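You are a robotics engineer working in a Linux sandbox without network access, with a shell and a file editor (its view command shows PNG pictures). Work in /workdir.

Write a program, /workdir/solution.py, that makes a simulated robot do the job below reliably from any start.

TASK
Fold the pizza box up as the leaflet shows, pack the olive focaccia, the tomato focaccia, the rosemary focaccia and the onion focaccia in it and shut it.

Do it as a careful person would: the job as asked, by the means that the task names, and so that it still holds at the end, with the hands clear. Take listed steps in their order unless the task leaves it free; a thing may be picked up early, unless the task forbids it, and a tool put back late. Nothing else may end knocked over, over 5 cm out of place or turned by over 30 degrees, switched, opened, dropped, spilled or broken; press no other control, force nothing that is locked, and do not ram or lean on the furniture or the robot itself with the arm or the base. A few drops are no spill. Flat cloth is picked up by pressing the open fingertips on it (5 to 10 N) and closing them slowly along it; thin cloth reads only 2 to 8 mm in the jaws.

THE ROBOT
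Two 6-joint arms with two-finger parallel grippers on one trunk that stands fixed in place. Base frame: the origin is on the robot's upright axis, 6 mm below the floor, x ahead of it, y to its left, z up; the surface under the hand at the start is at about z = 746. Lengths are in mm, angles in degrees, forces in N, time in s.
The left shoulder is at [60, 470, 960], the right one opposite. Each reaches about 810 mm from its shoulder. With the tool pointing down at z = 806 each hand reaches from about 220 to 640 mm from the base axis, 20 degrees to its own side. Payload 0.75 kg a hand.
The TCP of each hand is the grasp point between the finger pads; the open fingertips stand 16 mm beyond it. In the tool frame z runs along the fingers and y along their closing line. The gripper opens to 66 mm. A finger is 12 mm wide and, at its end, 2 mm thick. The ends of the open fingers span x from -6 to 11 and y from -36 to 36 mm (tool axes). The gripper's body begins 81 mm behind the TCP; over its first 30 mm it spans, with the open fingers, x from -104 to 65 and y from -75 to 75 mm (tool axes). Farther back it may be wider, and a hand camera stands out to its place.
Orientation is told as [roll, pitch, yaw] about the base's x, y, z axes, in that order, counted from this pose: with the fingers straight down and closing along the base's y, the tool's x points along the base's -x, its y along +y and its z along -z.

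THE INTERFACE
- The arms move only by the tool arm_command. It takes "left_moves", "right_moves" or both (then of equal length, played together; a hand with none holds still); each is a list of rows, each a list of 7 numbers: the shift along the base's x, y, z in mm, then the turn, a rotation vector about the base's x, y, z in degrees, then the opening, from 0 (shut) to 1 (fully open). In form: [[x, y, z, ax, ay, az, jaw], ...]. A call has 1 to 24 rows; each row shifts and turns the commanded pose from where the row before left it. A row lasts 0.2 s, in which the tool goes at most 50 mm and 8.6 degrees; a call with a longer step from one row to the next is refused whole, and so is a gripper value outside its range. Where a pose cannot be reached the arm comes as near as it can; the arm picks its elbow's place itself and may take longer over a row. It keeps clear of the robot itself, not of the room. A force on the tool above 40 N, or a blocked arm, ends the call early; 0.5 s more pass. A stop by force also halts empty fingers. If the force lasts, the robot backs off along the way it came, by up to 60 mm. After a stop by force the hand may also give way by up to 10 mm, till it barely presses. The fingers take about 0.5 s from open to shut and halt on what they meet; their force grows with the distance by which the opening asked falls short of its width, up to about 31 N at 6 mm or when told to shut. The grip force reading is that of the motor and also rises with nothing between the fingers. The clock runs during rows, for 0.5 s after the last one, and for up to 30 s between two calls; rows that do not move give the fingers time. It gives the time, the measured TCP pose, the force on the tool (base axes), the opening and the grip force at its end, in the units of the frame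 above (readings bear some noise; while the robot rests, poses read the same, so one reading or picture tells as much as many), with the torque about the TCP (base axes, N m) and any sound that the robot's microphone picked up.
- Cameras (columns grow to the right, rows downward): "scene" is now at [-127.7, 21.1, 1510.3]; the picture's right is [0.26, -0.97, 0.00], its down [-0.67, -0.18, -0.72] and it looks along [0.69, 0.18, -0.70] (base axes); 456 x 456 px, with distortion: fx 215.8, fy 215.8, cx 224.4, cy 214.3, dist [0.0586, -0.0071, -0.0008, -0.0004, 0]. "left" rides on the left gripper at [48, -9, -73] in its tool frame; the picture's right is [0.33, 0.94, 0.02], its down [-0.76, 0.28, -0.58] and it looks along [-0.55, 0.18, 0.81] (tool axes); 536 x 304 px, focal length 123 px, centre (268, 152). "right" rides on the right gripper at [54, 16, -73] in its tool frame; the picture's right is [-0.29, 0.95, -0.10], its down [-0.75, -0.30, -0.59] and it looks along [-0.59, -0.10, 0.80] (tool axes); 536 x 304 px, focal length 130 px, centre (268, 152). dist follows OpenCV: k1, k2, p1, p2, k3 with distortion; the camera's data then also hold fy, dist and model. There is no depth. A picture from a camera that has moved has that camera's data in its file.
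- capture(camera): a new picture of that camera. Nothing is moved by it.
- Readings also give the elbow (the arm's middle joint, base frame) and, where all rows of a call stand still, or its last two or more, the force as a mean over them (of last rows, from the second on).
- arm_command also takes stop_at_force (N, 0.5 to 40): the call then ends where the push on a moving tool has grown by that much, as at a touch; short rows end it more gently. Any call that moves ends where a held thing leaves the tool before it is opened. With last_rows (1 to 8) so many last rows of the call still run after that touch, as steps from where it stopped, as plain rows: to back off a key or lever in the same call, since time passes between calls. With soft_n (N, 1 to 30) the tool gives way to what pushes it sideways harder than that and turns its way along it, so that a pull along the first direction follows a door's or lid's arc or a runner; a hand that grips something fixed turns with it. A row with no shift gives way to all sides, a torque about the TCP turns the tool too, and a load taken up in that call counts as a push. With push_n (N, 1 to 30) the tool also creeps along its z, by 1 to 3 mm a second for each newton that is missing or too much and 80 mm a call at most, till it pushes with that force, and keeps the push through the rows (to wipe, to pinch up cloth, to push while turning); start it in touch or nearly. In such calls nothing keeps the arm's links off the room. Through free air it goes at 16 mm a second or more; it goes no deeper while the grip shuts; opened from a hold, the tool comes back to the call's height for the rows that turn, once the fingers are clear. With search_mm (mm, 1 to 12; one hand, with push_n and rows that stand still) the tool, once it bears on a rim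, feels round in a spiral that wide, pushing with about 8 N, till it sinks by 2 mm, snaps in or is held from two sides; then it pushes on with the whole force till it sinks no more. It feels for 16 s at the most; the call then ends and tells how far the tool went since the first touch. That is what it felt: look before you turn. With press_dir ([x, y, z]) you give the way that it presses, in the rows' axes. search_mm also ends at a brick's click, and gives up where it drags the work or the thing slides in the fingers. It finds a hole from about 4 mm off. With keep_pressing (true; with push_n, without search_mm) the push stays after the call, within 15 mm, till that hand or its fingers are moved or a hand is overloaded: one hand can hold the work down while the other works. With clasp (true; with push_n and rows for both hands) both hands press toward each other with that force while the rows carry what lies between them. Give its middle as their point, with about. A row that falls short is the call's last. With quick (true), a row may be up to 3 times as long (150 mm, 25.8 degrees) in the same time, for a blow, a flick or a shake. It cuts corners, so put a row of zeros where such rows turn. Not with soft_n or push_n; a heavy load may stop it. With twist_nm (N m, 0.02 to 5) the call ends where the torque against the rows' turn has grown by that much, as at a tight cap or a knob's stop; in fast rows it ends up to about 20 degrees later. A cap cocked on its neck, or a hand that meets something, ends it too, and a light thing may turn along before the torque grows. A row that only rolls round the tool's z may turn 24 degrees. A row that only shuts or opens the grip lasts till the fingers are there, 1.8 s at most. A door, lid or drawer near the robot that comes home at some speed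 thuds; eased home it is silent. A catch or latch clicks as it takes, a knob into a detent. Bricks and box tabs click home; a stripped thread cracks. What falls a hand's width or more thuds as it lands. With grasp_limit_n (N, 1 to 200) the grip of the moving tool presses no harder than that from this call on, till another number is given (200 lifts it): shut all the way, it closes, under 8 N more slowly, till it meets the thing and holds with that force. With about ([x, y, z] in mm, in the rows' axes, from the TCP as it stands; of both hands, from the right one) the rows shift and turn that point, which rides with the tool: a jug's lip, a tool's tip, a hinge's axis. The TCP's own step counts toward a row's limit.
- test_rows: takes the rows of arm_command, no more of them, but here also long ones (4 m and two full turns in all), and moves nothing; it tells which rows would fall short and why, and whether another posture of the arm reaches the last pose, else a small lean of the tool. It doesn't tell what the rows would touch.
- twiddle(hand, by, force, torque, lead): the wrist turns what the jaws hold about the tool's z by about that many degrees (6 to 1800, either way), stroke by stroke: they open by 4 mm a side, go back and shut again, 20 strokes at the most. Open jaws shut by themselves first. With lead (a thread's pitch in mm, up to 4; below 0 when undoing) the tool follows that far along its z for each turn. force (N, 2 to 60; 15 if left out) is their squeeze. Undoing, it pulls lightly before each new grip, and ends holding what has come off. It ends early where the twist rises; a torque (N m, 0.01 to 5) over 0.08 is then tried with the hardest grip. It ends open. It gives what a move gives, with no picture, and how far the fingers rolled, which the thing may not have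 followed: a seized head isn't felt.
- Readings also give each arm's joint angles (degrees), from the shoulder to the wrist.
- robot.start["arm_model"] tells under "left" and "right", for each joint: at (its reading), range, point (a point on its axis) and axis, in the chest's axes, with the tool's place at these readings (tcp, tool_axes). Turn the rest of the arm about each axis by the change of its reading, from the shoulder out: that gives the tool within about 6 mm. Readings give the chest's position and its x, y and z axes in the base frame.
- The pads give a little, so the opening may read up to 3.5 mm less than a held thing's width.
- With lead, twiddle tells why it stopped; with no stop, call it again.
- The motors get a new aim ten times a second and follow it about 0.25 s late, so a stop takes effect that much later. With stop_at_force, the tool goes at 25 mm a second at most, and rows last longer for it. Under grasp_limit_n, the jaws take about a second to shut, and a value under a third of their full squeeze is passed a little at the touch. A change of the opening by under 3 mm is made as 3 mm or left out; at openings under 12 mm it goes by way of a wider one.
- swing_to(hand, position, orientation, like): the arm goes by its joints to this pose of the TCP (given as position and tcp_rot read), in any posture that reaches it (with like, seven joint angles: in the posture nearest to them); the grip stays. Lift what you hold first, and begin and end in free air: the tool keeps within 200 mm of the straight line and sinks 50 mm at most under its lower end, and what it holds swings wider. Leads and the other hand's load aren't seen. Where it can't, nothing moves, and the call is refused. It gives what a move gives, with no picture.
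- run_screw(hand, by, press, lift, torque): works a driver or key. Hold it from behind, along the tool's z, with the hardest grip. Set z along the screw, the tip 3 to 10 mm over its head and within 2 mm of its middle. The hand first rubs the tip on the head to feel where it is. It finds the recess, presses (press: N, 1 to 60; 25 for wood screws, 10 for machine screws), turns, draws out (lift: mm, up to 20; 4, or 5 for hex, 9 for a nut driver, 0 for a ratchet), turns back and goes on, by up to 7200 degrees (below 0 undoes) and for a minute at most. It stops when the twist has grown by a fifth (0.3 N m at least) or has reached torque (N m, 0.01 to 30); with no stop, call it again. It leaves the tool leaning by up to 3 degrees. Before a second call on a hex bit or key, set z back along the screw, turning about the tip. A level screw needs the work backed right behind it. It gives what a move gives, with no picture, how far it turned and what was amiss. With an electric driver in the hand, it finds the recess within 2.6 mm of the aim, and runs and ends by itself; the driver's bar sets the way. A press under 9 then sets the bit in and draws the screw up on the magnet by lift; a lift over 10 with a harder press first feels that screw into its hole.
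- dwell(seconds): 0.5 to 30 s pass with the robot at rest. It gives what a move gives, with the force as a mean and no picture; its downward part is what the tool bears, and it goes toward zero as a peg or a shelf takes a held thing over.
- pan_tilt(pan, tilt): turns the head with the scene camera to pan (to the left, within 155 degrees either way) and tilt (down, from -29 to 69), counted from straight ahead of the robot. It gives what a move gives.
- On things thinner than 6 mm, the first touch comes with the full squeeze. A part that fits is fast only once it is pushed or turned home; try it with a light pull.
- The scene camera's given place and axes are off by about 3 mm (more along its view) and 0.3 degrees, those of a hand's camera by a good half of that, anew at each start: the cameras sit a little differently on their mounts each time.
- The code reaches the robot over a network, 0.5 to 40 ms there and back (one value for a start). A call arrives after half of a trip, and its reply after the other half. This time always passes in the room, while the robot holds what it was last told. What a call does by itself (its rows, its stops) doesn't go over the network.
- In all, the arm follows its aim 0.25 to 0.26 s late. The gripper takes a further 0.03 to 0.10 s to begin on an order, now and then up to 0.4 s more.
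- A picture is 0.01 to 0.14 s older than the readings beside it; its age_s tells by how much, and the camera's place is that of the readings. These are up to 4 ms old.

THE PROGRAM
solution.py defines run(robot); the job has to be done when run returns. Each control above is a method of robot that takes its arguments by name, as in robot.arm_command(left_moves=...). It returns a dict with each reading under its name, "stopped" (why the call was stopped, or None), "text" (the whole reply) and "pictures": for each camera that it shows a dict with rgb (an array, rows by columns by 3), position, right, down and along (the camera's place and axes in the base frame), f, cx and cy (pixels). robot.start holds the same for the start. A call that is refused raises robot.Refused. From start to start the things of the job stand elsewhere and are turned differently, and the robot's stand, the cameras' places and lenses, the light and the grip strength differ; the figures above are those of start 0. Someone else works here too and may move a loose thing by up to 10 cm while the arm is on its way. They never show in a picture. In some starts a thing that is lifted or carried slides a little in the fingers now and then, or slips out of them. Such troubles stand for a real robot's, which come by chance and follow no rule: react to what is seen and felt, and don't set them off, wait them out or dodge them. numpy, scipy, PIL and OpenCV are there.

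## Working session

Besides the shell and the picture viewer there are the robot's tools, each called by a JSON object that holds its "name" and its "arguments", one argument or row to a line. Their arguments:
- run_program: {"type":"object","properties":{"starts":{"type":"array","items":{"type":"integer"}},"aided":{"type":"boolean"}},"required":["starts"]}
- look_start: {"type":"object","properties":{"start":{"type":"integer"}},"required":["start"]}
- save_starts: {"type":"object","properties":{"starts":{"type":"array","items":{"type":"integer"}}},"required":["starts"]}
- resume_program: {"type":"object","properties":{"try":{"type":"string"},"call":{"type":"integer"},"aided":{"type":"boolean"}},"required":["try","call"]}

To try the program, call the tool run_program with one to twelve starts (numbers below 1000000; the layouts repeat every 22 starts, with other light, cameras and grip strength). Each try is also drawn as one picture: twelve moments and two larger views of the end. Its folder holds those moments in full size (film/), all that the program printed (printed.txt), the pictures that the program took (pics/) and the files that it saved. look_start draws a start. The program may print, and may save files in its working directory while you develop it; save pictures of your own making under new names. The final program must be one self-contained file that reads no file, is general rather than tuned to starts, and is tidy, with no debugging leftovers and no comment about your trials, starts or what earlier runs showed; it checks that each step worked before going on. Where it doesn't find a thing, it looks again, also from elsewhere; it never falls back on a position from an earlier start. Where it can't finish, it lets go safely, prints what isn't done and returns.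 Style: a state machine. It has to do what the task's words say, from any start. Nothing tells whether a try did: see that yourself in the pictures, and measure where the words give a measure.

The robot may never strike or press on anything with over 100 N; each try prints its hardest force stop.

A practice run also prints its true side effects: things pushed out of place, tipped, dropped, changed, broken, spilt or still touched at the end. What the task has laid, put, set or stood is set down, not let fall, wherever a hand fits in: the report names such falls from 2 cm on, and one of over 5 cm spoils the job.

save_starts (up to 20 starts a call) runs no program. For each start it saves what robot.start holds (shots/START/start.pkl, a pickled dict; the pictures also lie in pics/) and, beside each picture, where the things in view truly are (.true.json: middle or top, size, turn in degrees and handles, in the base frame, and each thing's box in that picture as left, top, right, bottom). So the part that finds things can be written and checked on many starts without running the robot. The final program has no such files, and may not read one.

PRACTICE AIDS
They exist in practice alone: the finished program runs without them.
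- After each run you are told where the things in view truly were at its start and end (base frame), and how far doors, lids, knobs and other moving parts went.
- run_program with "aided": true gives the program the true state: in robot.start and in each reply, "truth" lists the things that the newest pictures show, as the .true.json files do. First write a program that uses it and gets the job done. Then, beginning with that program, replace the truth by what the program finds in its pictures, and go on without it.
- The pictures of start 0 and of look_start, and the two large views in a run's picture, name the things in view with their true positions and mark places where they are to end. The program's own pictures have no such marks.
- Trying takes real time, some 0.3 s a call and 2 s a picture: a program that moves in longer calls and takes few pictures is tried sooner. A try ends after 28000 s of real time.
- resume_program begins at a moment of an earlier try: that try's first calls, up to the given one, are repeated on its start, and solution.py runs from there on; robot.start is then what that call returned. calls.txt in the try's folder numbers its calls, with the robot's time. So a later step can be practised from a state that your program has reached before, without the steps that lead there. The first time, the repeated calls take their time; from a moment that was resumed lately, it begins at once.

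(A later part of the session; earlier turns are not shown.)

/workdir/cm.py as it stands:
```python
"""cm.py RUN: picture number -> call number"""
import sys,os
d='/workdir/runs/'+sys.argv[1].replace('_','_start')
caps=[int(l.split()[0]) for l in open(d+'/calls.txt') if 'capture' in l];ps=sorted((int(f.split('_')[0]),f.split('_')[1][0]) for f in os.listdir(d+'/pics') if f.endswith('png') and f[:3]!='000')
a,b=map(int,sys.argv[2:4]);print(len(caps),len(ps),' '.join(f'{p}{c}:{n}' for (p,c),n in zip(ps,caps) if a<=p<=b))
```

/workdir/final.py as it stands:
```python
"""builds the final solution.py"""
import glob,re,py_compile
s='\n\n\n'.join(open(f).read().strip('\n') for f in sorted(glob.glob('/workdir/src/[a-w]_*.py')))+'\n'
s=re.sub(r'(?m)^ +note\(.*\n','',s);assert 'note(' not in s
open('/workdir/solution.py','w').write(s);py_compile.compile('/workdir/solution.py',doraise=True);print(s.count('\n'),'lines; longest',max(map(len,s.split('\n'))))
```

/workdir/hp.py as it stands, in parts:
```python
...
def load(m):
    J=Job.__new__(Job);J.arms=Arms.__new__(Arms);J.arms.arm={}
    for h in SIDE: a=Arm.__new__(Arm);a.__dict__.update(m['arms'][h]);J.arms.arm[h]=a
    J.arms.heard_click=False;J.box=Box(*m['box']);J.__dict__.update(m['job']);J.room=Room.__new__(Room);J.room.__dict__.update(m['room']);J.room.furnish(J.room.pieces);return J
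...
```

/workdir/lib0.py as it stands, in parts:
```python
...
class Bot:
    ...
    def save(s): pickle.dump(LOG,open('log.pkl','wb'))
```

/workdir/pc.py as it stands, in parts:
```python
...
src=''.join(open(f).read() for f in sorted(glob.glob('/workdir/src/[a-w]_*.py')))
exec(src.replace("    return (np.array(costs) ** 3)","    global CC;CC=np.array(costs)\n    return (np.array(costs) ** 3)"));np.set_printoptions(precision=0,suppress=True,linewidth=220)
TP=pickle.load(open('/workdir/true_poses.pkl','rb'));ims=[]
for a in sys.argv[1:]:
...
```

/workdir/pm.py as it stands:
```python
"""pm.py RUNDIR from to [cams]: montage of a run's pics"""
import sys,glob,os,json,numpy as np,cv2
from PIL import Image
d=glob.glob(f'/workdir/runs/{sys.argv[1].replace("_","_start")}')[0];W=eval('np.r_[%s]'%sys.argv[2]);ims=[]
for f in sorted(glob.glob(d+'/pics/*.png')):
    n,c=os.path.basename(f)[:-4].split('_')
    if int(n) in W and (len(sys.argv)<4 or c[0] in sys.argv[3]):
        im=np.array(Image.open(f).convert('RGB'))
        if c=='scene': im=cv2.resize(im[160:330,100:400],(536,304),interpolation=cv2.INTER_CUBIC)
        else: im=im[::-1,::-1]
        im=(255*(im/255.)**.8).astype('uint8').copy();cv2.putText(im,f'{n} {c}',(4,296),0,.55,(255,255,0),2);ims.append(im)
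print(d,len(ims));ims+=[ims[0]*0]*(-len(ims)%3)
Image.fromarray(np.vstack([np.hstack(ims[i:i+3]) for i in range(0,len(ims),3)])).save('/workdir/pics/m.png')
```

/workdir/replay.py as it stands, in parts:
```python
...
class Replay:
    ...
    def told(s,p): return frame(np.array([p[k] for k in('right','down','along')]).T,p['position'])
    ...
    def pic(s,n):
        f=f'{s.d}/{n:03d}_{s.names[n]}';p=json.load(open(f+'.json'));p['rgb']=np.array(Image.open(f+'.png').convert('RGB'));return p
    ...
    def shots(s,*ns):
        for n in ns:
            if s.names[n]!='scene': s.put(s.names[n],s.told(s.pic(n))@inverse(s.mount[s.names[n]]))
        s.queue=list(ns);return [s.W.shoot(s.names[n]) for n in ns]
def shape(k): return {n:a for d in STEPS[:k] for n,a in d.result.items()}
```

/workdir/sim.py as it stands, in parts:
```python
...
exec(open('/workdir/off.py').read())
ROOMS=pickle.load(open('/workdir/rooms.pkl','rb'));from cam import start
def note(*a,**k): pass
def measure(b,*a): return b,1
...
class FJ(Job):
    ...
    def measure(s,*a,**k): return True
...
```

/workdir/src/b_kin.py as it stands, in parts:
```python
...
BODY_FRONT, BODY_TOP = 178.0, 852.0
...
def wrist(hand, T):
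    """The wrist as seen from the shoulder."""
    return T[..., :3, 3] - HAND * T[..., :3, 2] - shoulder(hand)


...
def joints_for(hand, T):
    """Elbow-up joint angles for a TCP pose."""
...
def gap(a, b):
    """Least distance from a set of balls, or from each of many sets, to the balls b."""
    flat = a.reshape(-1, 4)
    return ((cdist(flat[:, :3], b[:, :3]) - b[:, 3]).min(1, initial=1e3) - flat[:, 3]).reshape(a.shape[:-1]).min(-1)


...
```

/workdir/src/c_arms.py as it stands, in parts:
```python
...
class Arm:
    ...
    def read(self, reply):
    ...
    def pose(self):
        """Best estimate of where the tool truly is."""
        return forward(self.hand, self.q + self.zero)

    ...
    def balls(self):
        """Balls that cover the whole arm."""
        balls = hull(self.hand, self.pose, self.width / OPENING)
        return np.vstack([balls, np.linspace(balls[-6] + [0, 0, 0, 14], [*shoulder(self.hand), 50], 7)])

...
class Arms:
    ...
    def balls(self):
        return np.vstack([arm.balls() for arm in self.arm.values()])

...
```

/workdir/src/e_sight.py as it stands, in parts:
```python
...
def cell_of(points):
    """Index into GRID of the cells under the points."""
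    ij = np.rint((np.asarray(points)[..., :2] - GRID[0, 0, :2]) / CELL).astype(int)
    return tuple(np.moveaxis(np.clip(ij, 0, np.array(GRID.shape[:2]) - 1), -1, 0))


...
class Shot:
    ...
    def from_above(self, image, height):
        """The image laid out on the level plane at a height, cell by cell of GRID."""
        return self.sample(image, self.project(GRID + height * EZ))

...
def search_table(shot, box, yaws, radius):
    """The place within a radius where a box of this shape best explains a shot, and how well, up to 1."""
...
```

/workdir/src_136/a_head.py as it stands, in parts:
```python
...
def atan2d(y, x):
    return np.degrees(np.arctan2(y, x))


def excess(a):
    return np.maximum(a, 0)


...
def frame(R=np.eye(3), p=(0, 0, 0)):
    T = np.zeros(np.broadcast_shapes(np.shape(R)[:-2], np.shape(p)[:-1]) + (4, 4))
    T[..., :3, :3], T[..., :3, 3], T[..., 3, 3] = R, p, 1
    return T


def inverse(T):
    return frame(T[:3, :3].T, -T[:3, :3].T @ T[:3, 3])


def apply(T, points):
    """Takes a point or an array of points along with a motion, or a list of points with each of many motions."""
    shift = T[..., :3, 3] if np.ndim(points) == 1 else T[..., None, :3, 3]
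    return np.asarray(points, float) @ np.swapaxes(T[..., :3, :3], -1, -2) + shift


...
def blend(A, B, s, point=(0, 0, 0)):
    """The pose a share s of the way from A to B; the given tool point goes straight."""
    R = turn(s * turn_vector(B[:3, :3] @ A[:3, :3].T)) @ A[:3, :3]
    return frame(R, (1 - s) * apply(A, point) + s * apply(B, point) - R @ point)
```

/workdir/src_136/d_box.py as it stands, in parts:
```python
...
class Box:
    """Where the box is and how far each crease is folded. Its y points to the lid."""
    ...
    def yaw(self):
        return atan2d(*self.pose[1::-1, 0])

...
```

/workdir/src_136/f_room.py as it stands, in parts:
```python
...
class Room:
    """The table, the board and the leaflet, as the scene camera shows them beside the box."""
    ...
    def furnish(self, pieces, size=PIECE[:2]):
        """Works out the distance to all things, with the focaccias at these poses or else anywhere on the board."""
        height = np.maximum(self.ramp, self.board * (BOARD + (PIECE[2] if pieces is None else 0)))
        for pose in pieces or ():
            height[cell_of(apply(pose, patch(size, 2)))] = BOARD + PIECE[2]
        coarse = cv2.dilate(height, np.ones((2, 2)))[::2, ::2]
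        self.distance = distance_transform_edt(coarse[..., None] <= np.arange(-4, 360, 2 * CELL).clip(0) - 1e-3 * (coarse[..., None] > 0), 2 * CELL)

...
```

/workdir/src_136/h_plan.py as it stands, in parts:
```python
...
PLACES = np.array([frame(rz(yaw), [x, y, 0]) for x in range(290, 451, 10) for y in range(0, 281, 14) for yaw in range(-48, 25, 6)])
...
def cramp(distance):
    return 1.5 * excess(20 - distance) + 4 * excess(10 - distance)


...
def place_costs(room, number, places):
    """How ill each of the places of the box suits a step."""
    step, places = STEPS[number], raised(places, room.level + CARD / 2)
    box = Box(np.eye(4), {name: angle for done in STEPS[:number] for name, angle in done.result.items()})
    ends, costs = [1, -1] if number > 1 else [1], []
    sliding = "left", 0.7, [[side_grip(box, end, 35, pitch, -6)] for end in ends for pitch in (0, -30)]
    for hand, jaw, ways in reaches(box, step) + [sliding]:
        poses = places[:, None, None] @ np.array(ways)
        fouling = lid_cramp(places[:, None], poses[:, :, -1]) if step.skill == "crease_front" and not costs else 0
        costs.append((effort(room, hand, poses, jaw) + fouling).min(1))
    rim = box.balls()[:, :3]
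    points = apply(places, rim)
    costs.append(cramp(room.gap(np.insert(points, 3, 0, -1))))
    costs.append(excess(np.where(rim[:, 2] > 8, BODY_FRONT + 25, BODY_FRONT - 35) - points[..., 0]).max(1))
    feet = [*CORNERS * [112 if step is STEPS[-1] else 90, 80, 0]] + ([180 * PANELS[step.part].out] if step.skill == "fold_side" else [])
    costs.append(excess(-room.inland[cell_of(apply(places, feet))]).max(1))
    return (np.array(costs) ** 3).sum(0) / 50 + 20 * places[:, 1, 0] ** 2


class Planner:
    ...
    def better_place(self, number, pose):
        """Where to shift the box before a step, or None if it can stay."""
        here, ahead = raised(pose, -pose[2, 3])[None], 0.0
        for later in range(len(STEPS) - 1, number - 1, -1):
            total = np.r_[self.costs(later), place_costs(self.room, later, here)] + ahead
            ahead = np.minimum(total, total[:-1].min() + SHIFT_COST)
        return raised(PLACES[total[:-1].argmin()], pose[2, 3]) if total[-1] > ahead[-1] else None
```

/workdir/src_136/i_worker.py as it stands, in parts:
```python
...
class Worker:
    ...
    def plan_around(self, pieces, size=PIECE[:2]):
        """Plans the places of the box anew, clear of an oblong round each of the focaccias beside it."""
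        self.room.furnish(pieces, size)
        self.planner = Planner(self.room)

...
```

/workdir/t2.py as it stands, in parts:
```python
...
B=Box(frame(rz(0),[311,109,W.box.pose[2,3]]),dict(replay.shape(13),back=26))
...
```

{"name": "resume_program", "arguments": {
  "try": "136_start163",
  "call": 601,
  "aided": true
}}

```text
start 163: the program ran to its end; ended at 1252 s after 77 calls; force stops 0; side effects: none; picture: runs/142_start163/film.png
truly, at the start (base frame, mm): pizza box middle [368.0, 198.0, 735.0], turned 10.0 degrees; olive focaccia middle [498.0, -159.0, 755.0], turned -115.0 degrees; pizza box inside top [368.0, 200.0, 736.0], turned 10.0 degrees; tomato focaccia middle [626.0, -181.0, 755.0], turned -114.0 degrees; rosemary focaccia middle [579.0, -102.0, 755.0], turned -40.0 degrees; onion focaccia middle [555.0, -225.0, 755.0], turned 64.0 degrees; pizza box front wall middle [387.0, 94.0, 735.0], turned to -0.0 degrees (shut 90.0, open 0.0); pizza box back wall middle [350.0, 302.0, 735.0], turned to -0.0 degrees (shut 90.0, open 0.0); pizza box wall top middle [392.0, 67.0, 735.0], turned to -0.0 degrees (shut 90.0, open 0.0); pizza box right side middle [492.0, 220.0, 735.0], turned to 0.0 degrees (shut 90.0, open 0.0); pizza box left side middle [245.0, 176.0, 735.0], turned to 0.0 degrees (shut 90.0, open 0.0); pizza box inner wall middle [397.0, 41.0, 735.0], turned to -0.0 degrees (shut 90.0, open 0.0); pizza box right front ear middle [511.0, 115.0, 735.0], turned to -0.0 degrees (shut 90.0, open 0.0); pizza box left front ear middle [264.0, 70.0, 735.0], turned to -0.0 degrees (shut 90.0, open 0.0); serving board middle [568.0, -170.0, 740.0], turned 42.0 degrees; pizza box right back ear middle [473.0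, 324.0, 735.0], turned to 0.0 degrees (shut 90.0, open 0.0)
truly, at the end (base frame, mm): pizza box wall top middle [389.0, -77.0, 783.0], turned to 91.3 degrees (shut 90.0, open 0.0); pizza box front wall middle [389.0, -80.0, 759.0], turned to 89.4 degrees (shut 90.0, open 0.0); pizza box inner wall middle [389.0, -73.0, 759.0], turned to 87.9 degrees (shut 90.0, open 0.0); pizza box lid flap middle [389.0, -69.0, 758.0], turned to 85.2 degrees (shut 90.0, open 0.0); pizza box left lid wing middle [297.0, 8.0, 762.0], turned to 100.6 degrees (shut 90.0, open 0.0); pizza box left side middle [289.0, 3.0, 759.0], turned to 91.4 degrees (shut 90.0, open 0.0); pizza box lid middle [390.0, 8.0, 780.0], turned to 94.4 degrees (shut 90.0, open 0.0); pizza box back wall middle [392.0, 84.0, 759.0], turned to 87.5 degrees (shut 90.0, open 0.0); pizza box right side middle [492.0, 0.0, 759.0], turned to 89.6 degrees (shut 90.0, open 0.0); serving board middle [568.0, -170.0, 740.0], turned 42.0 degrees
truly, parts that move: pizza box front wall turns from 90 (shut) to 0 (open) degrees: -0 at the start, -0 to 90.5 on the way, 89.4 at the end; pizza box back wall turns from 90 (shut) to 0 (open) degrees: -0 at the start, -1.5 to 90.7 on the way, 87.5 at the end; pizza box wall top turns from 90 (shut) to 0 (open) degrees: -0 at the start, -0 to 116.1 on the way, 91.3 at the end; pizza box right side turns from 90 (shut) to 0 (open) degrees: 0 at the start, 0 to 140.2 on the way, 89.6 at the end; pizza box left side turns from 90 (shut) to 0 (open) degrees: 0 at the start, 0 to 148.8 on the way, 91.4 at the end; pizza box inner wall turns from 90 (shut) to 0 (open) degrees: -0 at the start, -0 to 108.4 on the way, 87.9 at the end; pizza box right front ear turns from 90 (shut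) to 0 (open) degrees: -0 at the start, -8.6 to 149.2 on the way, 89.6 at the end; pizza box left front ear turns from 90 (shut) to 0 (open) degrees: -0 at the start, -29.1 to 151.2 on the way, 89.6 at the end
lid 41 flap 69 F5 R16; lid 53 flap 69 F4 R3; lid 69 flap 69 F4 R4; lid 83 flap 92 F7 R7; lid 86 flap 92 F7 R2; lid 91 flap 89 F4 R3; lid 93 flap 86 F6 R2; #678 DID 14 shut_lid [389 3]y-1 back=88 flap=85 lid=94
The box is folded, holds the four focaccias and is shut.
```

```bash
cd /workdir; python3 final.py; diff final_136.py solution.py; python3 -m pyflakes solution.py 2>&1 | head
```

```text
2089 lines; longest 148
205c205
<     """How awkward a pose is for an arm: 0 when it is comfortable and clear of the robot's body."""
---
>     """How awkward a pose is for an arm: 0 when it is comfortable, bends the wrist and is clear of the robot's body."""
210,211c210,212
<     stretch = np.linalg.norm(wrist(hand, T), axis=-1)
<     return excess(stretch - 530) / 4 + excess(195 - stretch) / 2 + 1.5 * excess(12 - joint_margin(hand, T)) + 2 * excess(18 - body)
---
>     stretch, bend = np.linalg.norm(wrist(hand, T), axis=-1), joints_for(hand, T)[..., 4]
>     joints = 1.5 * excess(12 - joint_margin(hand, T)) + 6 * excess(8 - bend)
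>     return excess(stretch - 530) / 4 + excess(195 - stretch) / 2 + joints + 2 * excess(18 - body)
217a219
> MOST_LAG = 5.0
293c295
<         """In free air, splits each joint's lag behind its command into friction and sag."""
---
>         """In free air, splits each joint's lag behind its command into friction and sag, unless it is too large for either."""
294a297,298
>         if np.abs(lag).max() > MOST_LAG:
>             return
786a791,793
>         for name in doubtful:
>             if "front ear" in name:
>                 box = likeliest(box, shots, [{name: a} for a in range(0, 115, 3)], expected, trust)
1699,1700c1706,1708
<         lean = self.easiest("right", GRIP_LEANS, lambda lean: [hooking_stroke(box, lean, low, slope)[0] for slope in (start, top)])
<         stroke, behind = functools.partial(hooking_stroke, box, lean, low), hooking_stroke(box, lean, front, start - 3)[0]
---
>         stops = (front, start - 3), (low, start + 18), (low, top)
>         lean = self.easiest("right", GRIP_LEANS, lambda lean: [hooking_stroke(box, lean, *stop)[0] for stop in stops])
>         stroke, behind = functools.partial(hooking_stroke, box, lean, low), hooking_stroke(box, lean, *stops[0])[0]
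1997c2005
<         lead([162, 170], 4)
---
>         lead([162, 168, 174], 4)
1999c2007
<         lead([170, 176, 181], 4)
---
>         lead([174, 178, 181], 4)
python3.13: No module named pyflakes
```

{"name": "run_program", "arguments": {
  "starts": [176,163]
}}

```text
start 176: the program ran to its end; ended at 1581 s after 834 calls; force stops 6, the hardest at 48 N; side effects: none; picture: runs/143_start176/film.png
truly, at the start (base frame, mm): pizza box middle [386.0, 265.0, 748.0], turned -14.0 degrees; olive focaccia middle [342.0, -114.0, 770.0], turned -11.0 degrees; pizza box inside top [387.0, 267.0, 749.0], turned -14.0 degrees; tomato focaccia middle [394.0, -64.0, 770.0], turned 48.0 degrees; rosemary focaccia middle [465.0, -84.0, 770.0], turned -84.0 degrees; onion focaccia middle [404.0, -181.0, 770.0], turned -129.0 degrees; serving board middle [404.0, -99.0, 753.0], turned 144.0 degrees; pizza box inner wall middle [348.0, 110.0, 748.0], turned to -0.0 degrees (shut 90.0, open 0.0); pizza box wall top middle [354.0, 136.0, 748.0], turned to -0.0 degrees (shut 90.0, open 0.0); pizza box front wall middle [361.0, 163.0, 748.0], turned to -0.0 degrees (shut 90.0, open 0.0); pizza box left front ear middle [239.0, 191.0, 748.0], turned to -0.0 degrees (shut 90.0, open 0.0); pizza box left side middle [264.0, 295.0, 748.0], turned to 0.0 degrees (shut 90.0, open 0.0); pizza box right front ear middle [483.0, 131.0, 748.0], turned to -0.0 degrees (shut 90.0, open 0.0); pizza box right side middle [508.0, 235.0, 748.0], turned to 0.0 degrees (shut 90.0, open 0.0); pizza box back wall middle [412.0, 368.0, 748.0], turned to -0.0 degrees (shut 90.0, open 0.0); pizza box left back ear middle [290.0, 397.0, 748.0], turned to 0.0 degrees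 (shut 90.0, open 0.0)
truly, at the end (base frame, mm): pizza box middle [318.0, 110.0, 748.0], turned -45.0 degrees; olive focaccia middle [335.0, -192.0, 770.0], turned 11.0 degrees; pizza box inside top [319.0, 112.0, 749.0], turned -45.0 degrees; tomato focaccia middle [363.0, -110.0, 770.0], turned 68.0 degrees; rosemary focaccia middle [436.0, -106.0, 770.0], turned -64.0 degrees; onion focaccia middle [411.0, -217.0, 770.0], turned -109.0 degrees; serving board middle [384.0, -142.0, 753.0], turned 164.0 degrees; pizza box left lid wing middle [385.0, 311.0, 818.0], turned to 101.2 degrees (shut 90.0, open 0.0); pizza box lid flap middle [503.0, 298.0, 851.0], turned to 69.5 degrees (shut 90.0, open 0.0); pizza box lid middle [455.0, 249.0, 800.0], turned to -1.3 degrees (shut 90.0, open 0.0); pizza box left back ear middle [318.0, 217.0, 772.0], turned to 94.3 degrees (shut 90.0, open 0.0); pizza box right lid wing middle [519.0, 179.0, 818.0], turned to 97.2 degrees (shut 90.0, open 0.0); pizza box back wall middle [391.0, 184.0, 758.0], turned to 25.7 degrees (shut 90.0, open 0.0); pizza box right side middle [390.0, 40.0, 772.0], turned to 91.6 degrees (shut 90.0, open 0.0); pizza box wall top middle [263.0, 54.0, 796.0], turned to 87.3 degrees (shut 90.0, open 0.0); pizza box front wall middle [261.0, 52.0, 772.0], turned to 89.4 degrees (shut 90.0, open 0.0)
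truly, parts that move: pizza box inner wall turns from 90 (shut) to 0 (open) degrees: -0 at the start, -0 to 108.3 on the way, 91.8 at the end; pizza box wall top turns from 90 (shut) to 0 (open) degrees: -0 at the start, -0 to 118.8 on the way, 87.3 at the end; pizza box front wall turns from 90 (shut) to 0 (open) degrees: -0 at the start, -0.1 to 90.8 on the way, 89.4 at the end; pizza box left front ear turns from 90 (shut) to 0 (open) degrees: -0 at the start, -32.7 to 153.5 on the way, 89.6 at the end; pizza box left side turns from 90 (shut) to 0 (open) degrees: 0 at the start, 0 to 149.7 on the way, 89 at the end; pizza box right front ear turns from 90 (shut) to 0 (open) degrees: -0 at the start, -6.9 to 147.6 on the way, 89.6 at the end; pizza box right side turns from 90 (shut) to 0 (open) degrees: 0 at the start, 0 to 139.4 on the way, 91.6 at the end; pizza box back wall turns from 90 (shut) to 0 (open) degrees: -0 at the start, -1.6 to 90.7 on the way, 25.7 at the end
Starting over with packing the focaccias because stopped in row 1 (right hand): the force on the tool passed its limit at 48 N (the readings are from after the stop); the commanded pose is now the measured one.
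Starting over with packing the focaccias because stopped in row 1 (right hand): the force on the tool passed its limit at 45 N (the readings are from after the stop); the commanded pose is now the measured one.
Starting over with packing the focaccias because stopped in row 1 (right hand): the force on the tool passed its limit at 45 N (the readings are from after the stop); the commanded pose is now the measured one.
Starting over with packing the focaccias because stopped in row 1 (right hand): the force on the tool passed its limit at 40 N (the readings are from after the stop); the commanded pose is now the measured one.
Starting over with packing the focaccias because stopped in row 1 (right hand): the force on the tool passed its limit at 43 N (the readings are from after the stop); the commanded pose is now the measured one.
Stopped because stopped in row 1 (right hand): the force on the tool passed its limit at 42 N (the readings are from after the stop); the commanded pose is now the measured one. Not done: packing the focaccias, shutting the lid.

start 163: the program ran to its end; ended at 1291 s after 673 calls; force stops 0; side effects: none; picture: runs/143_start163/film.png
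truly, at the start (base frame, mm): pizza box middle [368.0, 198.0, 735.0], turned 10.0 degrees; olive focaccia middle [498.0, -159.0, 755.0], turned -115.0 degrees; pizza box inside top [368.0, 200.0, 736.0], turned 10.0 degrees; tomato focaccia middle [626.0, -181.0, 755.0], turned -114.0 degrees; rosemary focaccia middle [579.0, -102.0, 755.0], turned -40.0 degrees; onion focaccia middle [555.0, -225.0, 755.0], turned 64.0 degrees; pizza box front wall middle [387.0, 94.0, 735.0], turned to -0.0 degrees (shut 90.0, open 0.0); pizza box back wall middle [350.0, 302.0, 735.0], turned to -0.0 degrees (shut 90.0, open 0.0); pizza box wall top middle [392.0, 67.0, 735.0], turned to -0.0 degrees (shut 90.0, open 0.0); pizza box right side middle [492.0, 220.0, 735.0], turned to 0.0 degrees (shut 90.0, open 0.0); pizza box left side middle [245.0, 176.0, 735.0], turned to 0.0 degrees (shut 90.0, open 0.0); pizza box inner wall middle [397.0, 41.0, 735.0], turned to -0.0 degrees (shut 90.0, open 0.0); pizza box right front ear middle [511.0, 115.0, 735.0], turned to -0.0 degrees (shut 90.0, open 0.0); pizza box left front ear middle [264.0, 70.0, 735.0], turned to -0.0 degrees (shut 90.0, open 0.0); serving board middle [568.0, -170.0, 740.0], turned 42.0 degrees; pizza box right back ear middle [473.0, 324.0, 735.0], turned to 0.0 degrees (shut 90.0, open 0.0)
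truly, at the end (base frame, mm): pizza box inside top [391.0, 4.0, 736.0], turned -1.0 degrees; pizza box wall top middle [390.0, -77.0, 783.0], turned to 89.6 degrees (shut 90.0, open 0.0); pizza box front wall middle [390.0, -80.0, 759.0], turned to 89.4 degrees (shut 90.0, open 0.0); pizza box inner wall middle [390.0, -73.0, 759.0], turned to 89.6 degrees (shut 90.0, open 0.0); pizza box lid flap middle [390.0, -68.0, 759.0], turned to 85.5 degrees (shut 90.0, open 0.0); pizza box lid middle [392.0, 9.0, 781.0], turned to 94.1 degrees (shut 90.0, open 0.0); pizza box left lid wing middle [298.0, 8.0, 762.0], turned to 99.6 degrees (shut 90.0, open 0.0); pizza box left side middle [291.0, 4.0, 759.0], turned to 91.5 degrees (shut 90.0, open 0.0); pizza box back wall middle [393.0, 85.0, 759.0], turned to 87.5 degrees (shut 90.0, open 0.0); pizza box right side middle [493.0, 0.0, 759.0], turned to 89.6 degrees (shut 90.0, open 0.0); serving board middle [568.0, -170.0, 740.0], turned 42.0 degrees
truly, parts that move: pizza box front wall turns from 90 (shut) to 0 (open) degrees: -0 at the start, -0 to 90.5 on the way, 89.4 at the end; pizza box back wall turns from 90 (shut) to 0 (open) degrees: -0 at the start, -1.5 to 90.6 on the way, 87.5 at the end; pizza box wall top turns from 90 (shut) to 0 (open) degrees: -0 at the start, -0 to 118.7 on the way, 89.6 at the end; pizza box right side turns from 90 (shut) to 0 (open) degrees: 0 at the start, 0 to 143.1 on the way, 89.6 at the end; pizza box left side turns from 90 (shut) to 0 (open) degrees: 0 at the start, 0 to 148.1 on the way, 91.5 at the end; pizza box inner wall turns from 90 (shut) to 0 (open) degrees: -0 at the start, -0 to 108.9 on the way, 89.6 at the end; pizza box right front ear turns from 90 (shut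) to 0 (open) degrees: -0 at the start, -14.5 to 149.3 on the way, 89.6 at the end; pizza box left front ear turns from 90 (shut) to 0 (open) degrees: -0 at the start, -27.7 to 151.8 on the way, 89.6 at the end
Starting over with packing the focaccias because the focaccia is not between the fingers.
The box is folded, holds the four focaccias and is shut.
```

```bash
cd /workdir; python3 cm.py 143_176 0 2000 | tr ' ' '\n' | sed -n '112,165p' | tr '\n' ' '; grep -n swing runs/143_start176/calls.txt | cut -d: -f1 | tr '\n' ' '; cat > /tmp/pc2.py <<'E'
import pickle,sys,glob,numpy as np
src=''.join(open(f).read() for f in sorted(glob.glob('/workdir/src/[a-w]_*.py')))
exec(src.replace("    return (np.array(costs) ** 3)","    global CC;CC=np.array(costs)\n    return (np.array(costs) ** 3)"));np.set_printoptions(precision=0,suppress=True,linewidth=220)
RO=pickle.load(open('/workdir/rooms.pkl','rb'))
for s in map(int,sys.argv[2:]):
    R=Room.__new__(Room);R.__dict__.update(RO[s][1]);R.furnish(R.pieces)
    C=place_costs(R,int(sys.argv[1]),PLACES);Y=np.round(atan2d(PLACES[:,1,0],PLACES[:,0,0]))
    for y in np.unique(Y):
        i=np.where(Y==y,C,1e18).argmin();print(s,PLACES[i][:2,3],y,round(C[i]),CC[:,i])
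E
python3 /tmp/pc2.py 13 176 154
```

```text
526r:485 527s:486 543l:502 545l:504 546s:505 568l:527 571l:529 572s:530 602l:559 604l:561 605s:562 616l:573 618l:575 619s:576 624l:581 625s:582 636l:593 637r:594 638s:595 640r:597 642r:599 644r:601 646r:603 648r:605 650r:607 654r:611 667l:624 668r:625 669s:626 672l:629 673r:630 674s:631 677l:634 678s:635 689l:646 690r:647 691s:648 695r:652 697r:654 699r:656 701r:658 703r:660 705r:662 708r:665 718l:675 719r:676 720s:677 723l:680 724r:681 725s:682 728r:685 730r:687 732r:689 734r:691 1 2 374 377 379 381 383 388 389 547 548 551 552 619 620 670 671 705 706 741 742 793 794 830 831 176 [320.  98.] -48.0 898 [ 7. 29.  1. 18.  0. 23. 11.  8.]
176 [320.  98.] -42.0 1163 [ 8. 24.  1. 14.  0. 34. 12.  8.]
176 [320. 112.] -36.0 975 [17. 30.  4. 22.  0. 16. 12.  8.]
176 [310. 112.] -30.0 1804 [16. 23.  4. 39.  0. 14. 21. 16.]
176 [320. 126.] -24.0 2157 [32. 33.  9. 22.  0. 30.  8.  6.]
176 [310. 126.] -18.0 2160 [32. 26.  9. 36.  0. 15. 14. 12.]
176 [310. 126.] -12.0 2260 [37. 25. 12. 29.  0. 25.  9.  8.]
176 [310. 126.] -6.0 2571 [46. 25. 17. 21.  0.  8.  2.  0.]
176 [310. 112.] 0.0 1135 [36. 15. 13.  7.  0. 14.  0.  0.]
176 [300.  98.] 6.0 1884 [26. 27.  9. 11.  0. 34. 25.  0.]
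176 [310.  98.] 12.0 2351 [37.  6. 17.  0.  0. 10. 39.  0.]
176 [310.  84.] 18.0 5956 [32.  3. 15.  0.  0. 31. 62.  8.]
176 [350.  42.] 24.0 8959 [26.  0. 23.  1.  1. 70. 42.  0.]
154 [310.  98.] -48.0 1561 [ 6. 26.  0. 34.  0. 18. 21. 16.]
154 [320. 112.] -42.0 1302 [15. 36.  4. 22.  0. 14. 12.  8.]
154 [320. 112.] -36.0 1499 [17. 30.  4. 22.  0. 31. 12.  8.]
154 [310. 112.] -30.0 1965 [16. 23.  4. 39.  0. 22. 21. 16.]
154 [310. 126.] -24.0 2644 [28. 30.  8. 41.  0. 17. 18. 12.]
154 [310. 126.] -18.0 3509 [32. 26.  9. 36.  0. 42. 14.  9.]
154 [310. 126.] -12.0 3263 [37. 25. 12. 29.  0. 40.  9.  8.]
154 [310. 126.] -6.0 2565 [46. 25. 17. 21.  0.  8.  2.  0.]
154 [310. 112.] 0.0 1131 [36. 15. 13.  7.  0. 14.  0.  0.]
154 [300. 112.] 6.0 2086 [38. 30. 16. 13.  0.  1. 25.  0.]
154 [310.  98.] 12.0 2369 [37.  6. 17.  0.  0. 13. 39.  0.]
154 [320.  98.] 18.0 6171 [53.  7. 28.  2.  0.  9. 52.  0.]
154 [350.  42.] 24.0 9123 [26.  0. 27.  1.  1. 70. 42.  0.]
```

View /workdir/runs/143_start176/film.png

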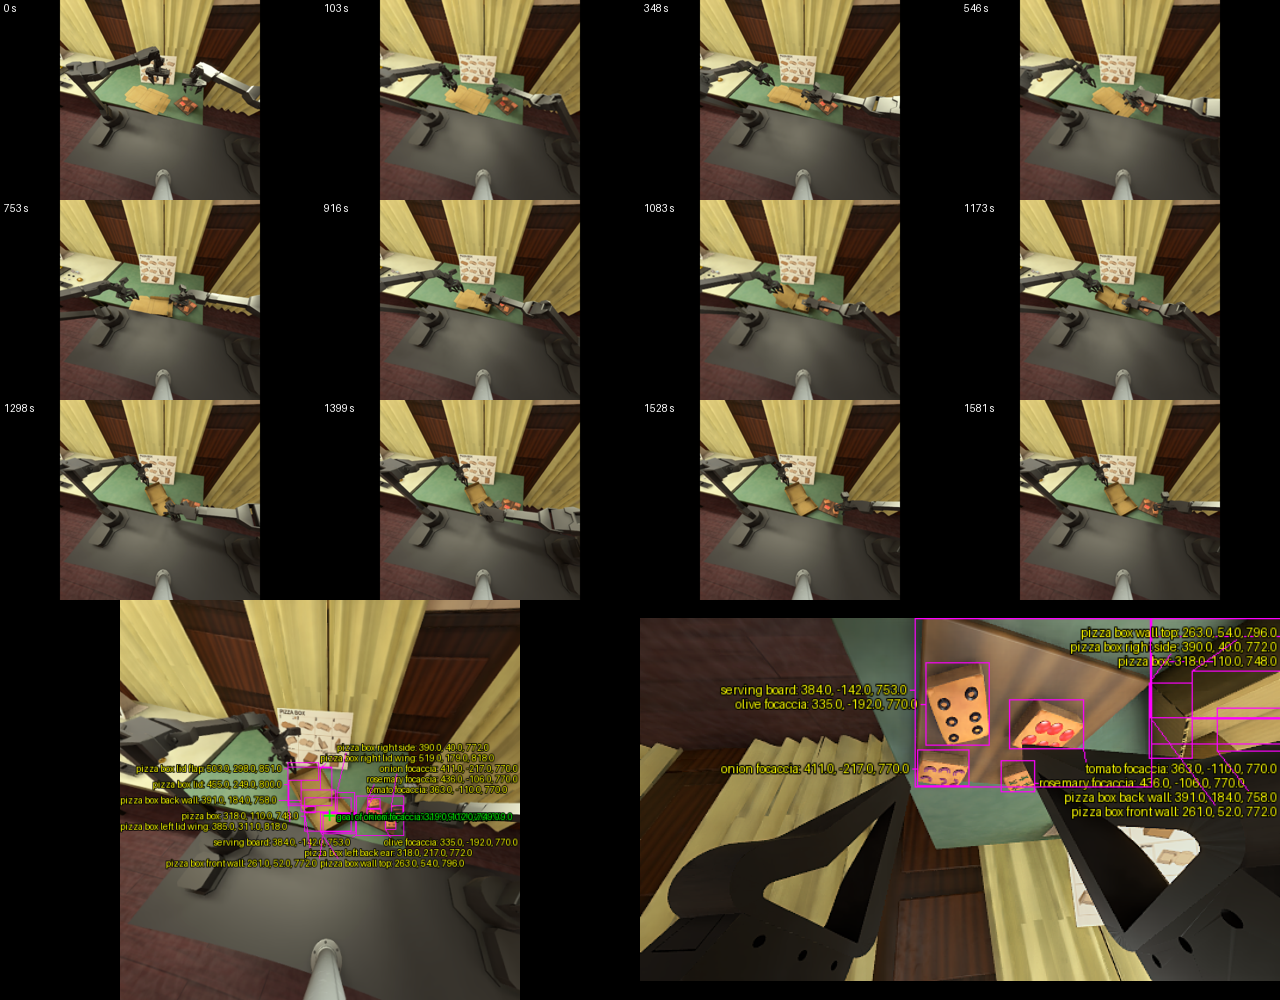

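```bash
cd /workdir; python3 pm.py 143_176 "619,624,625,637,638,640,648,650,654,667,668,669,674,678,691" | tail -1; sed -n '576,626p' runs/143_start176/calls.txt | awk '{printf "%s:%s%s ",$1,$2,substr($4,1,1)}'; cat > /tmp/a.py <<'E'
import sys; sys.path.insert(0,'/workdir')
from replay import *
np.set_printoptions(precision=0,suppress=True,linewidth=200)
R=Replay('143_176')
for n in R.ns:
    h=R.names[n]
    if 620<n<725 and h!='scene':
        T=R.told(R.pic(n))@inverse(R.mount[h]);print(n,h,T[:3,3],joints_for(h,T),round(np.linalg.norm(wrist(h,T))))
E
python3 /tmp/a.py
```

```text
/workdir/runs/143_start176 15
576:1173.5c 577:1175.8a 578:1177.8a 579:1183.3a 580:1188.9a 581:1188.9c 582:1189.0c 583:1191.0a 584:1191.7a 585:1192.4a 586:1193.8a 587:1197.9a 588:1199.7a 589:1201.6a 590:1207.0a 591:1212.6a 592:1213.3a 593:1213.3c 594:1213.3c 595:1213.4c 596:1219.1a 597:1219.2c 598:1222.7a 599:1222.7c 600:1226.5a 601:1226.5c 602:1230.1a 603:1230.1c 604:1234.0a 605:1234.0c 606:1238.4a 607:1238.4c 608:1240.8a 609:1241.5a 610:1242.3a 611:1242.3c 612:1243.9a 613:1244.8a 614:1245.5a 615:1247.2a 616:1248.0a 617:1248.7a 618:1249.4a 619:1250.2s 620:1250.9s 621:1252.1a 622:1253.5a 623:1256.8a 624:1256.8c 625:1256.9c 626:1256.9c 624 left [465. 166. 840.] [ 38.  37.  78.  -3.  63. -55.] 505
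636 left [387. 287. 979.] [ 15.   6. 102.  29.  77. -42.] 424
637 right [189.  32. 931.] [ 83.  24.  86. -23.  56. 143.] 482
640 right [300.  54. 888.] [65. 35. 75.  3. 49.  0.] 515
642 right [ 395. -122.  904.] [45. 30. 76.  4. 76. -1.] 512
644 right [433. -88. 905.] [45. 32. 73.  3. 64. -1.] 519
646 right [321. -17. 907.] [59. 34. 69.  3. 73. -0.] 531
648 right [ 309. -112.  903.] [54. 26. 84.  3. 78. -0.] 486
650 right [ 334. -190.  847.] [ 52.  11. 125. -28.  29.  63.] 333
654 right [ 342. -186.  796.] [ 52.  20. 124. -39.  22.  75.] 336
667 left [386. 287. 979.] [ 15.   6. 102.  29.  78. -42.] 424
668 right [ 320. -189.  852.] [ 54.   9. 126. -29.  30.  66.] 328
672 left [387. 303. 978.] [ 12.   5. 104.  29.  77. -43.] 418
673 right [192.  44. 910.] [ 82.  28.  82. -21.  55. 140.] 492
677 left [247. 197. 838.] [ 46.   9. 127.  23.  43.  73.] 323
689 left [387. 287. 979.] [ 15.   6. 103.  29.  77. -43.] 424
690 right [186.  33. 913.] [ 83.  26.  85. -22.  55. 143.] 483
695 right [300.  60. 887.] [65. 36. 73.  4. 50. -0.] 520
697 right [ 396. -120.  903.] [45. 31. 76.  4. 76. -1.] 513
699 right [432. -86. 905.] [45. 32. 73.  4. 64. -1.] 519
701 right [321. -16. 906.] [59. 34. 69.  4. 73. -1.] 531
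703 right [ 309. -111.  902.] [53. 26. 85.  4. 78. -1.] 485
705 right [ 336. -198.  846.] [ 51.  10. 126. -27.  28.  62.] 328
708 right [ 345. -194.  797.] [ 51.  19. 125. -39.  22.  77.] 332
718 left [387. 287. 982.] [ 15.   6. 102.  29.  78. -43.] 426
719 right [ 319. -194.  856.] [ 55.   8. 126. -31.  32.  71.] 326
723 left [382. 297. 979.] [ 13.   4. 105.  30.  76. -42.] 413
724 right [176.  67. 913.] [ 86.  37.  66. -24.  71. 139.] 538
```

View /workdir/pics/m.png

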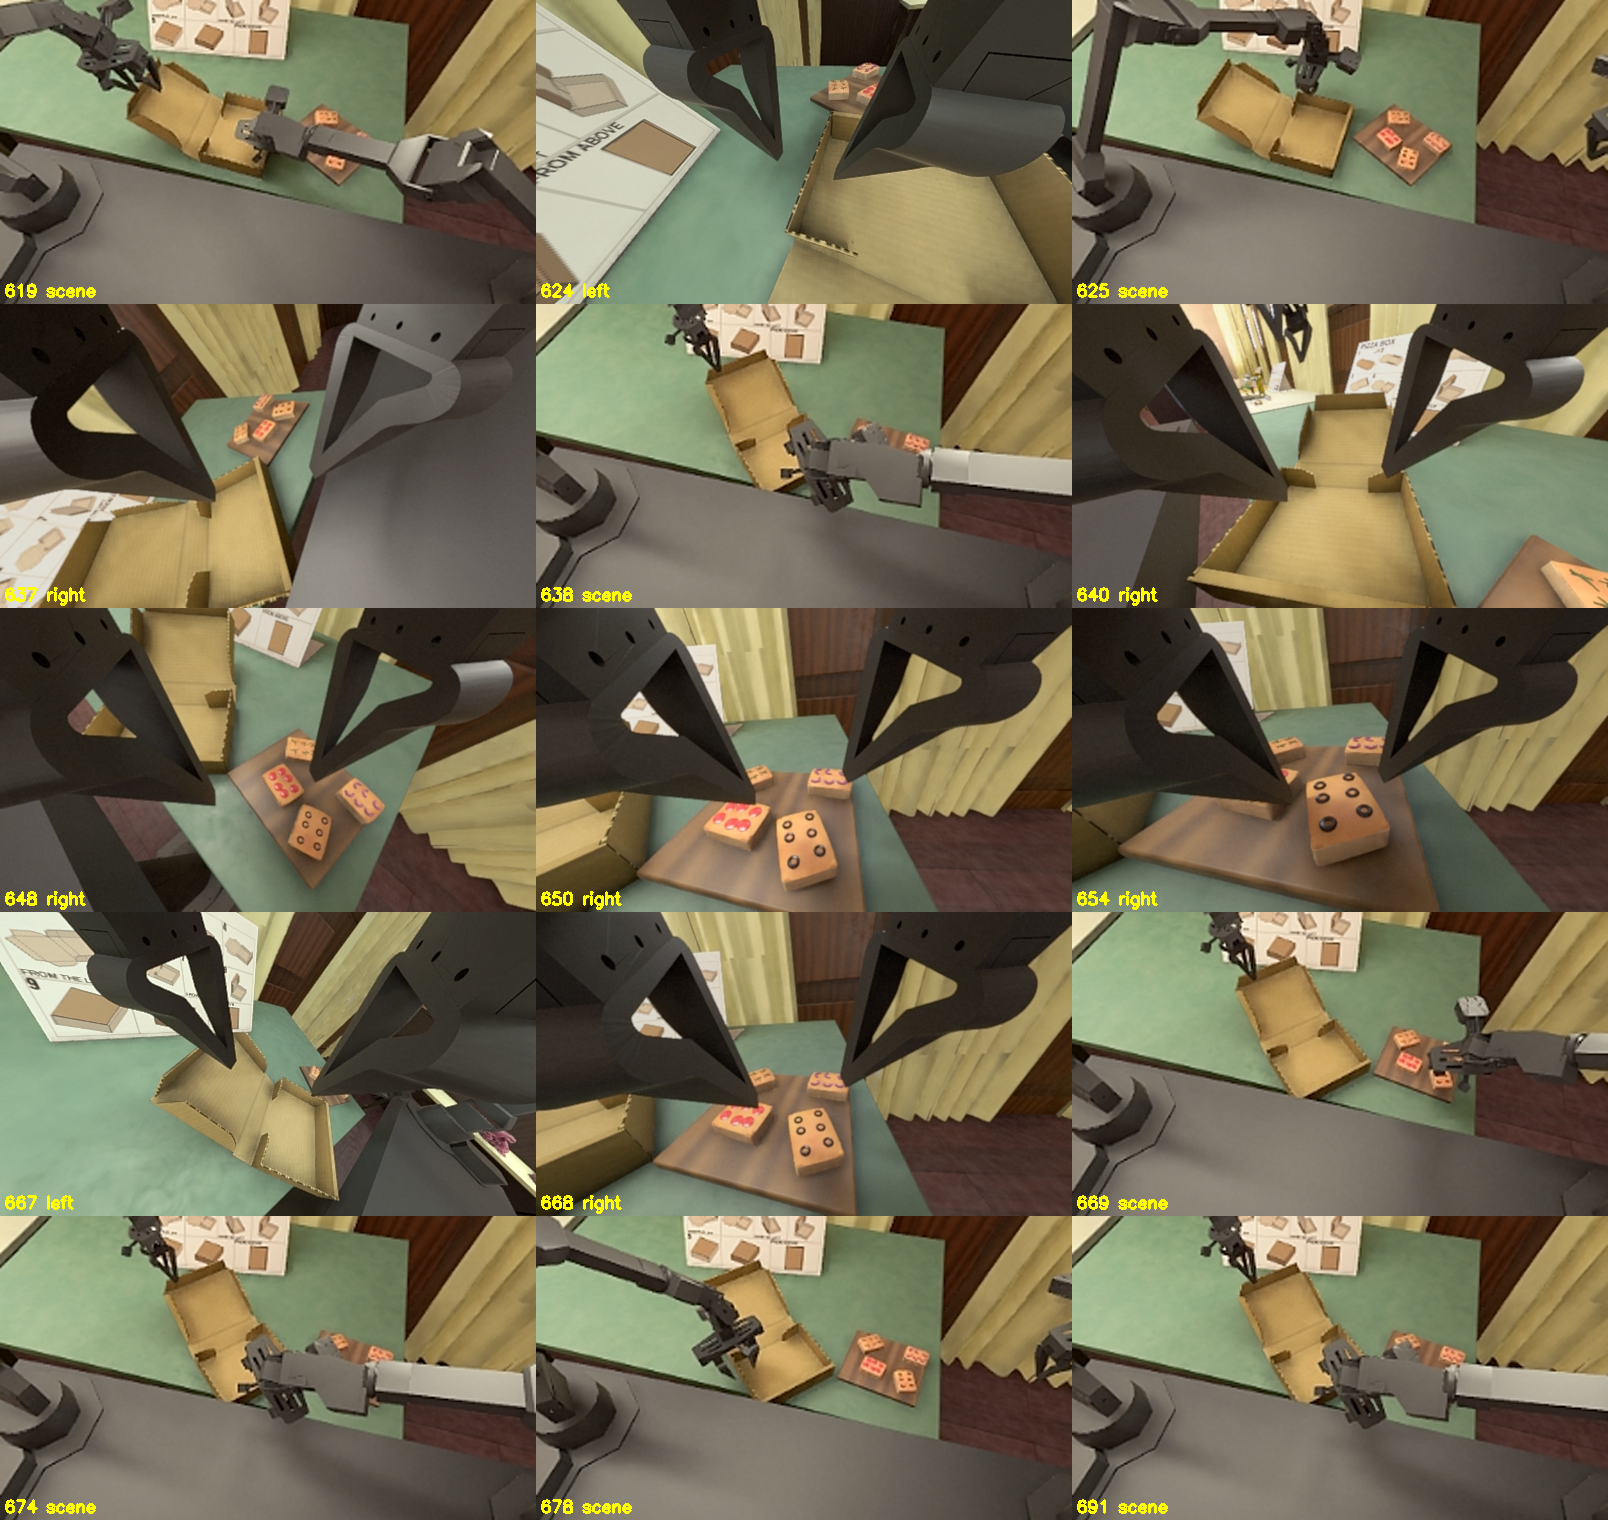

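```bash
cd /workdir; cat > /tmp/a.py <<'E'
import sys; sys.path.insert(0,'/workdir')
import replay
from replay import *
exec(open('/workdir/src/j_skills.py').read())
np.set_printoptions(precision=0,suppress=True,linewidth=200)
R=Replay('143_176');W=R.W;W.__class__=Folder
RO=pickle.load(open('rooms.pkl','rb'));W.plan_around(RO[176][1]['pieces'])
print('olive on remembered board:',W.room.board[cell_of([335,-192,0])])
sh=R.shots(618,619);B=search_table(sh[-1],Box(W.box.pose,shape(13)),range(-60,40,4),300)[0];B,m=measure(B,sh,{},3);print(B.pose[:3,3],B.yaw(),m)
W.box=B;T=W.planner.better_place(13,B.pose);print(T[:3,3],atan2d(T[1,0],T[0,0]))
shares = np.linspace(0, 1, 9)
straight = np.array([blend(B.pose, T, s) for s in shares])
bows = np.array(list(itertools.product((0, -25, -50, -80, 25), (0, 25, 50, -25), [0])))
paths = frame(p=bows[:, None] * np.sin(np.pi * shares)[:, None]) @ straight
rims = apply(paths, apply(inverse(B.pose), B.balls()[:, :3]))
g=W.room.gap(np.insert(rims, 3, 0, -1));x=rims[...,0].min(-1)
c=(cramp(g-5)+excess(BODY_FRONT+10-x)).max(1)+np.linalg.norm(bows,axis=1)/5
for i in c.argsort()[:8]: print(bows[i],round(c[i]),g[i],x[i].min().round())
scene=R.shots(5)[0]
im=np.dstack([scene.from_above(scene.rgb[...,j],W.room.level) for j in range(3)]).astype('uint8').copy()
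for m,col in((W.room.table,(0,255,0)),(W.room.board,(255,0,0)),(W.room.ramp>0,(0,0,255))): cv2.drawContours(im,cv2.findContours(np.uint8(m),0,1)[0],-1,col,1)
for k,col in ((0,(255,255,255)),(4,(255,0,255)),(8,(0,255,255))): im[cell_of(rims[c.argmin(),k])]=col
Image.fromarray(cv2.resize(im[:175,80:310][::-1,::-1],None,fx=4,fy=4,interpolation=0)).save('pics/m.png')
pickle.dump((B.pose,B.angle),open('/tmp/b176p.pkl','wb'))
E
python3 /tmp/a.py
```

```text
olive on remembered board: False
[370. 132. 749.] -4.749949062256429 0.6126890004978713
[320.  98. 749.] -48.00000000000001
[-25  25   0] 58 [26. 21. 16. 12. 18. 21. 22. 18.  8.] 185.0
[ 0 50  0] 61 [26. 32. 34. 33. 27. 21. 20. 18.  8.] 192.0
[-25  50   0] 62 [26. 31. 34. 34. 36. 37. 33. 24.  8.] 185.0
[-50  25   0] 62 [26. 20. 16. 26. 35. 39. 36. 25.  8.] 164.0
[25 50  0] 62 [26. 34. 38. 35. 27. 15.  9. 11.  8.] 192.0
[-50  50   0] 65 [26. 29. 34. 43. 53. 54. 47. 32.  8.] 164.0
[-80   0   0] 68 [26. 10. 14. 32. 45. 47. 42. 27.  8.] 136.0
[-80  25   0] 68 [26. 20. 26. 46. 59. 62. 53. 33.  8.] 136.0
```

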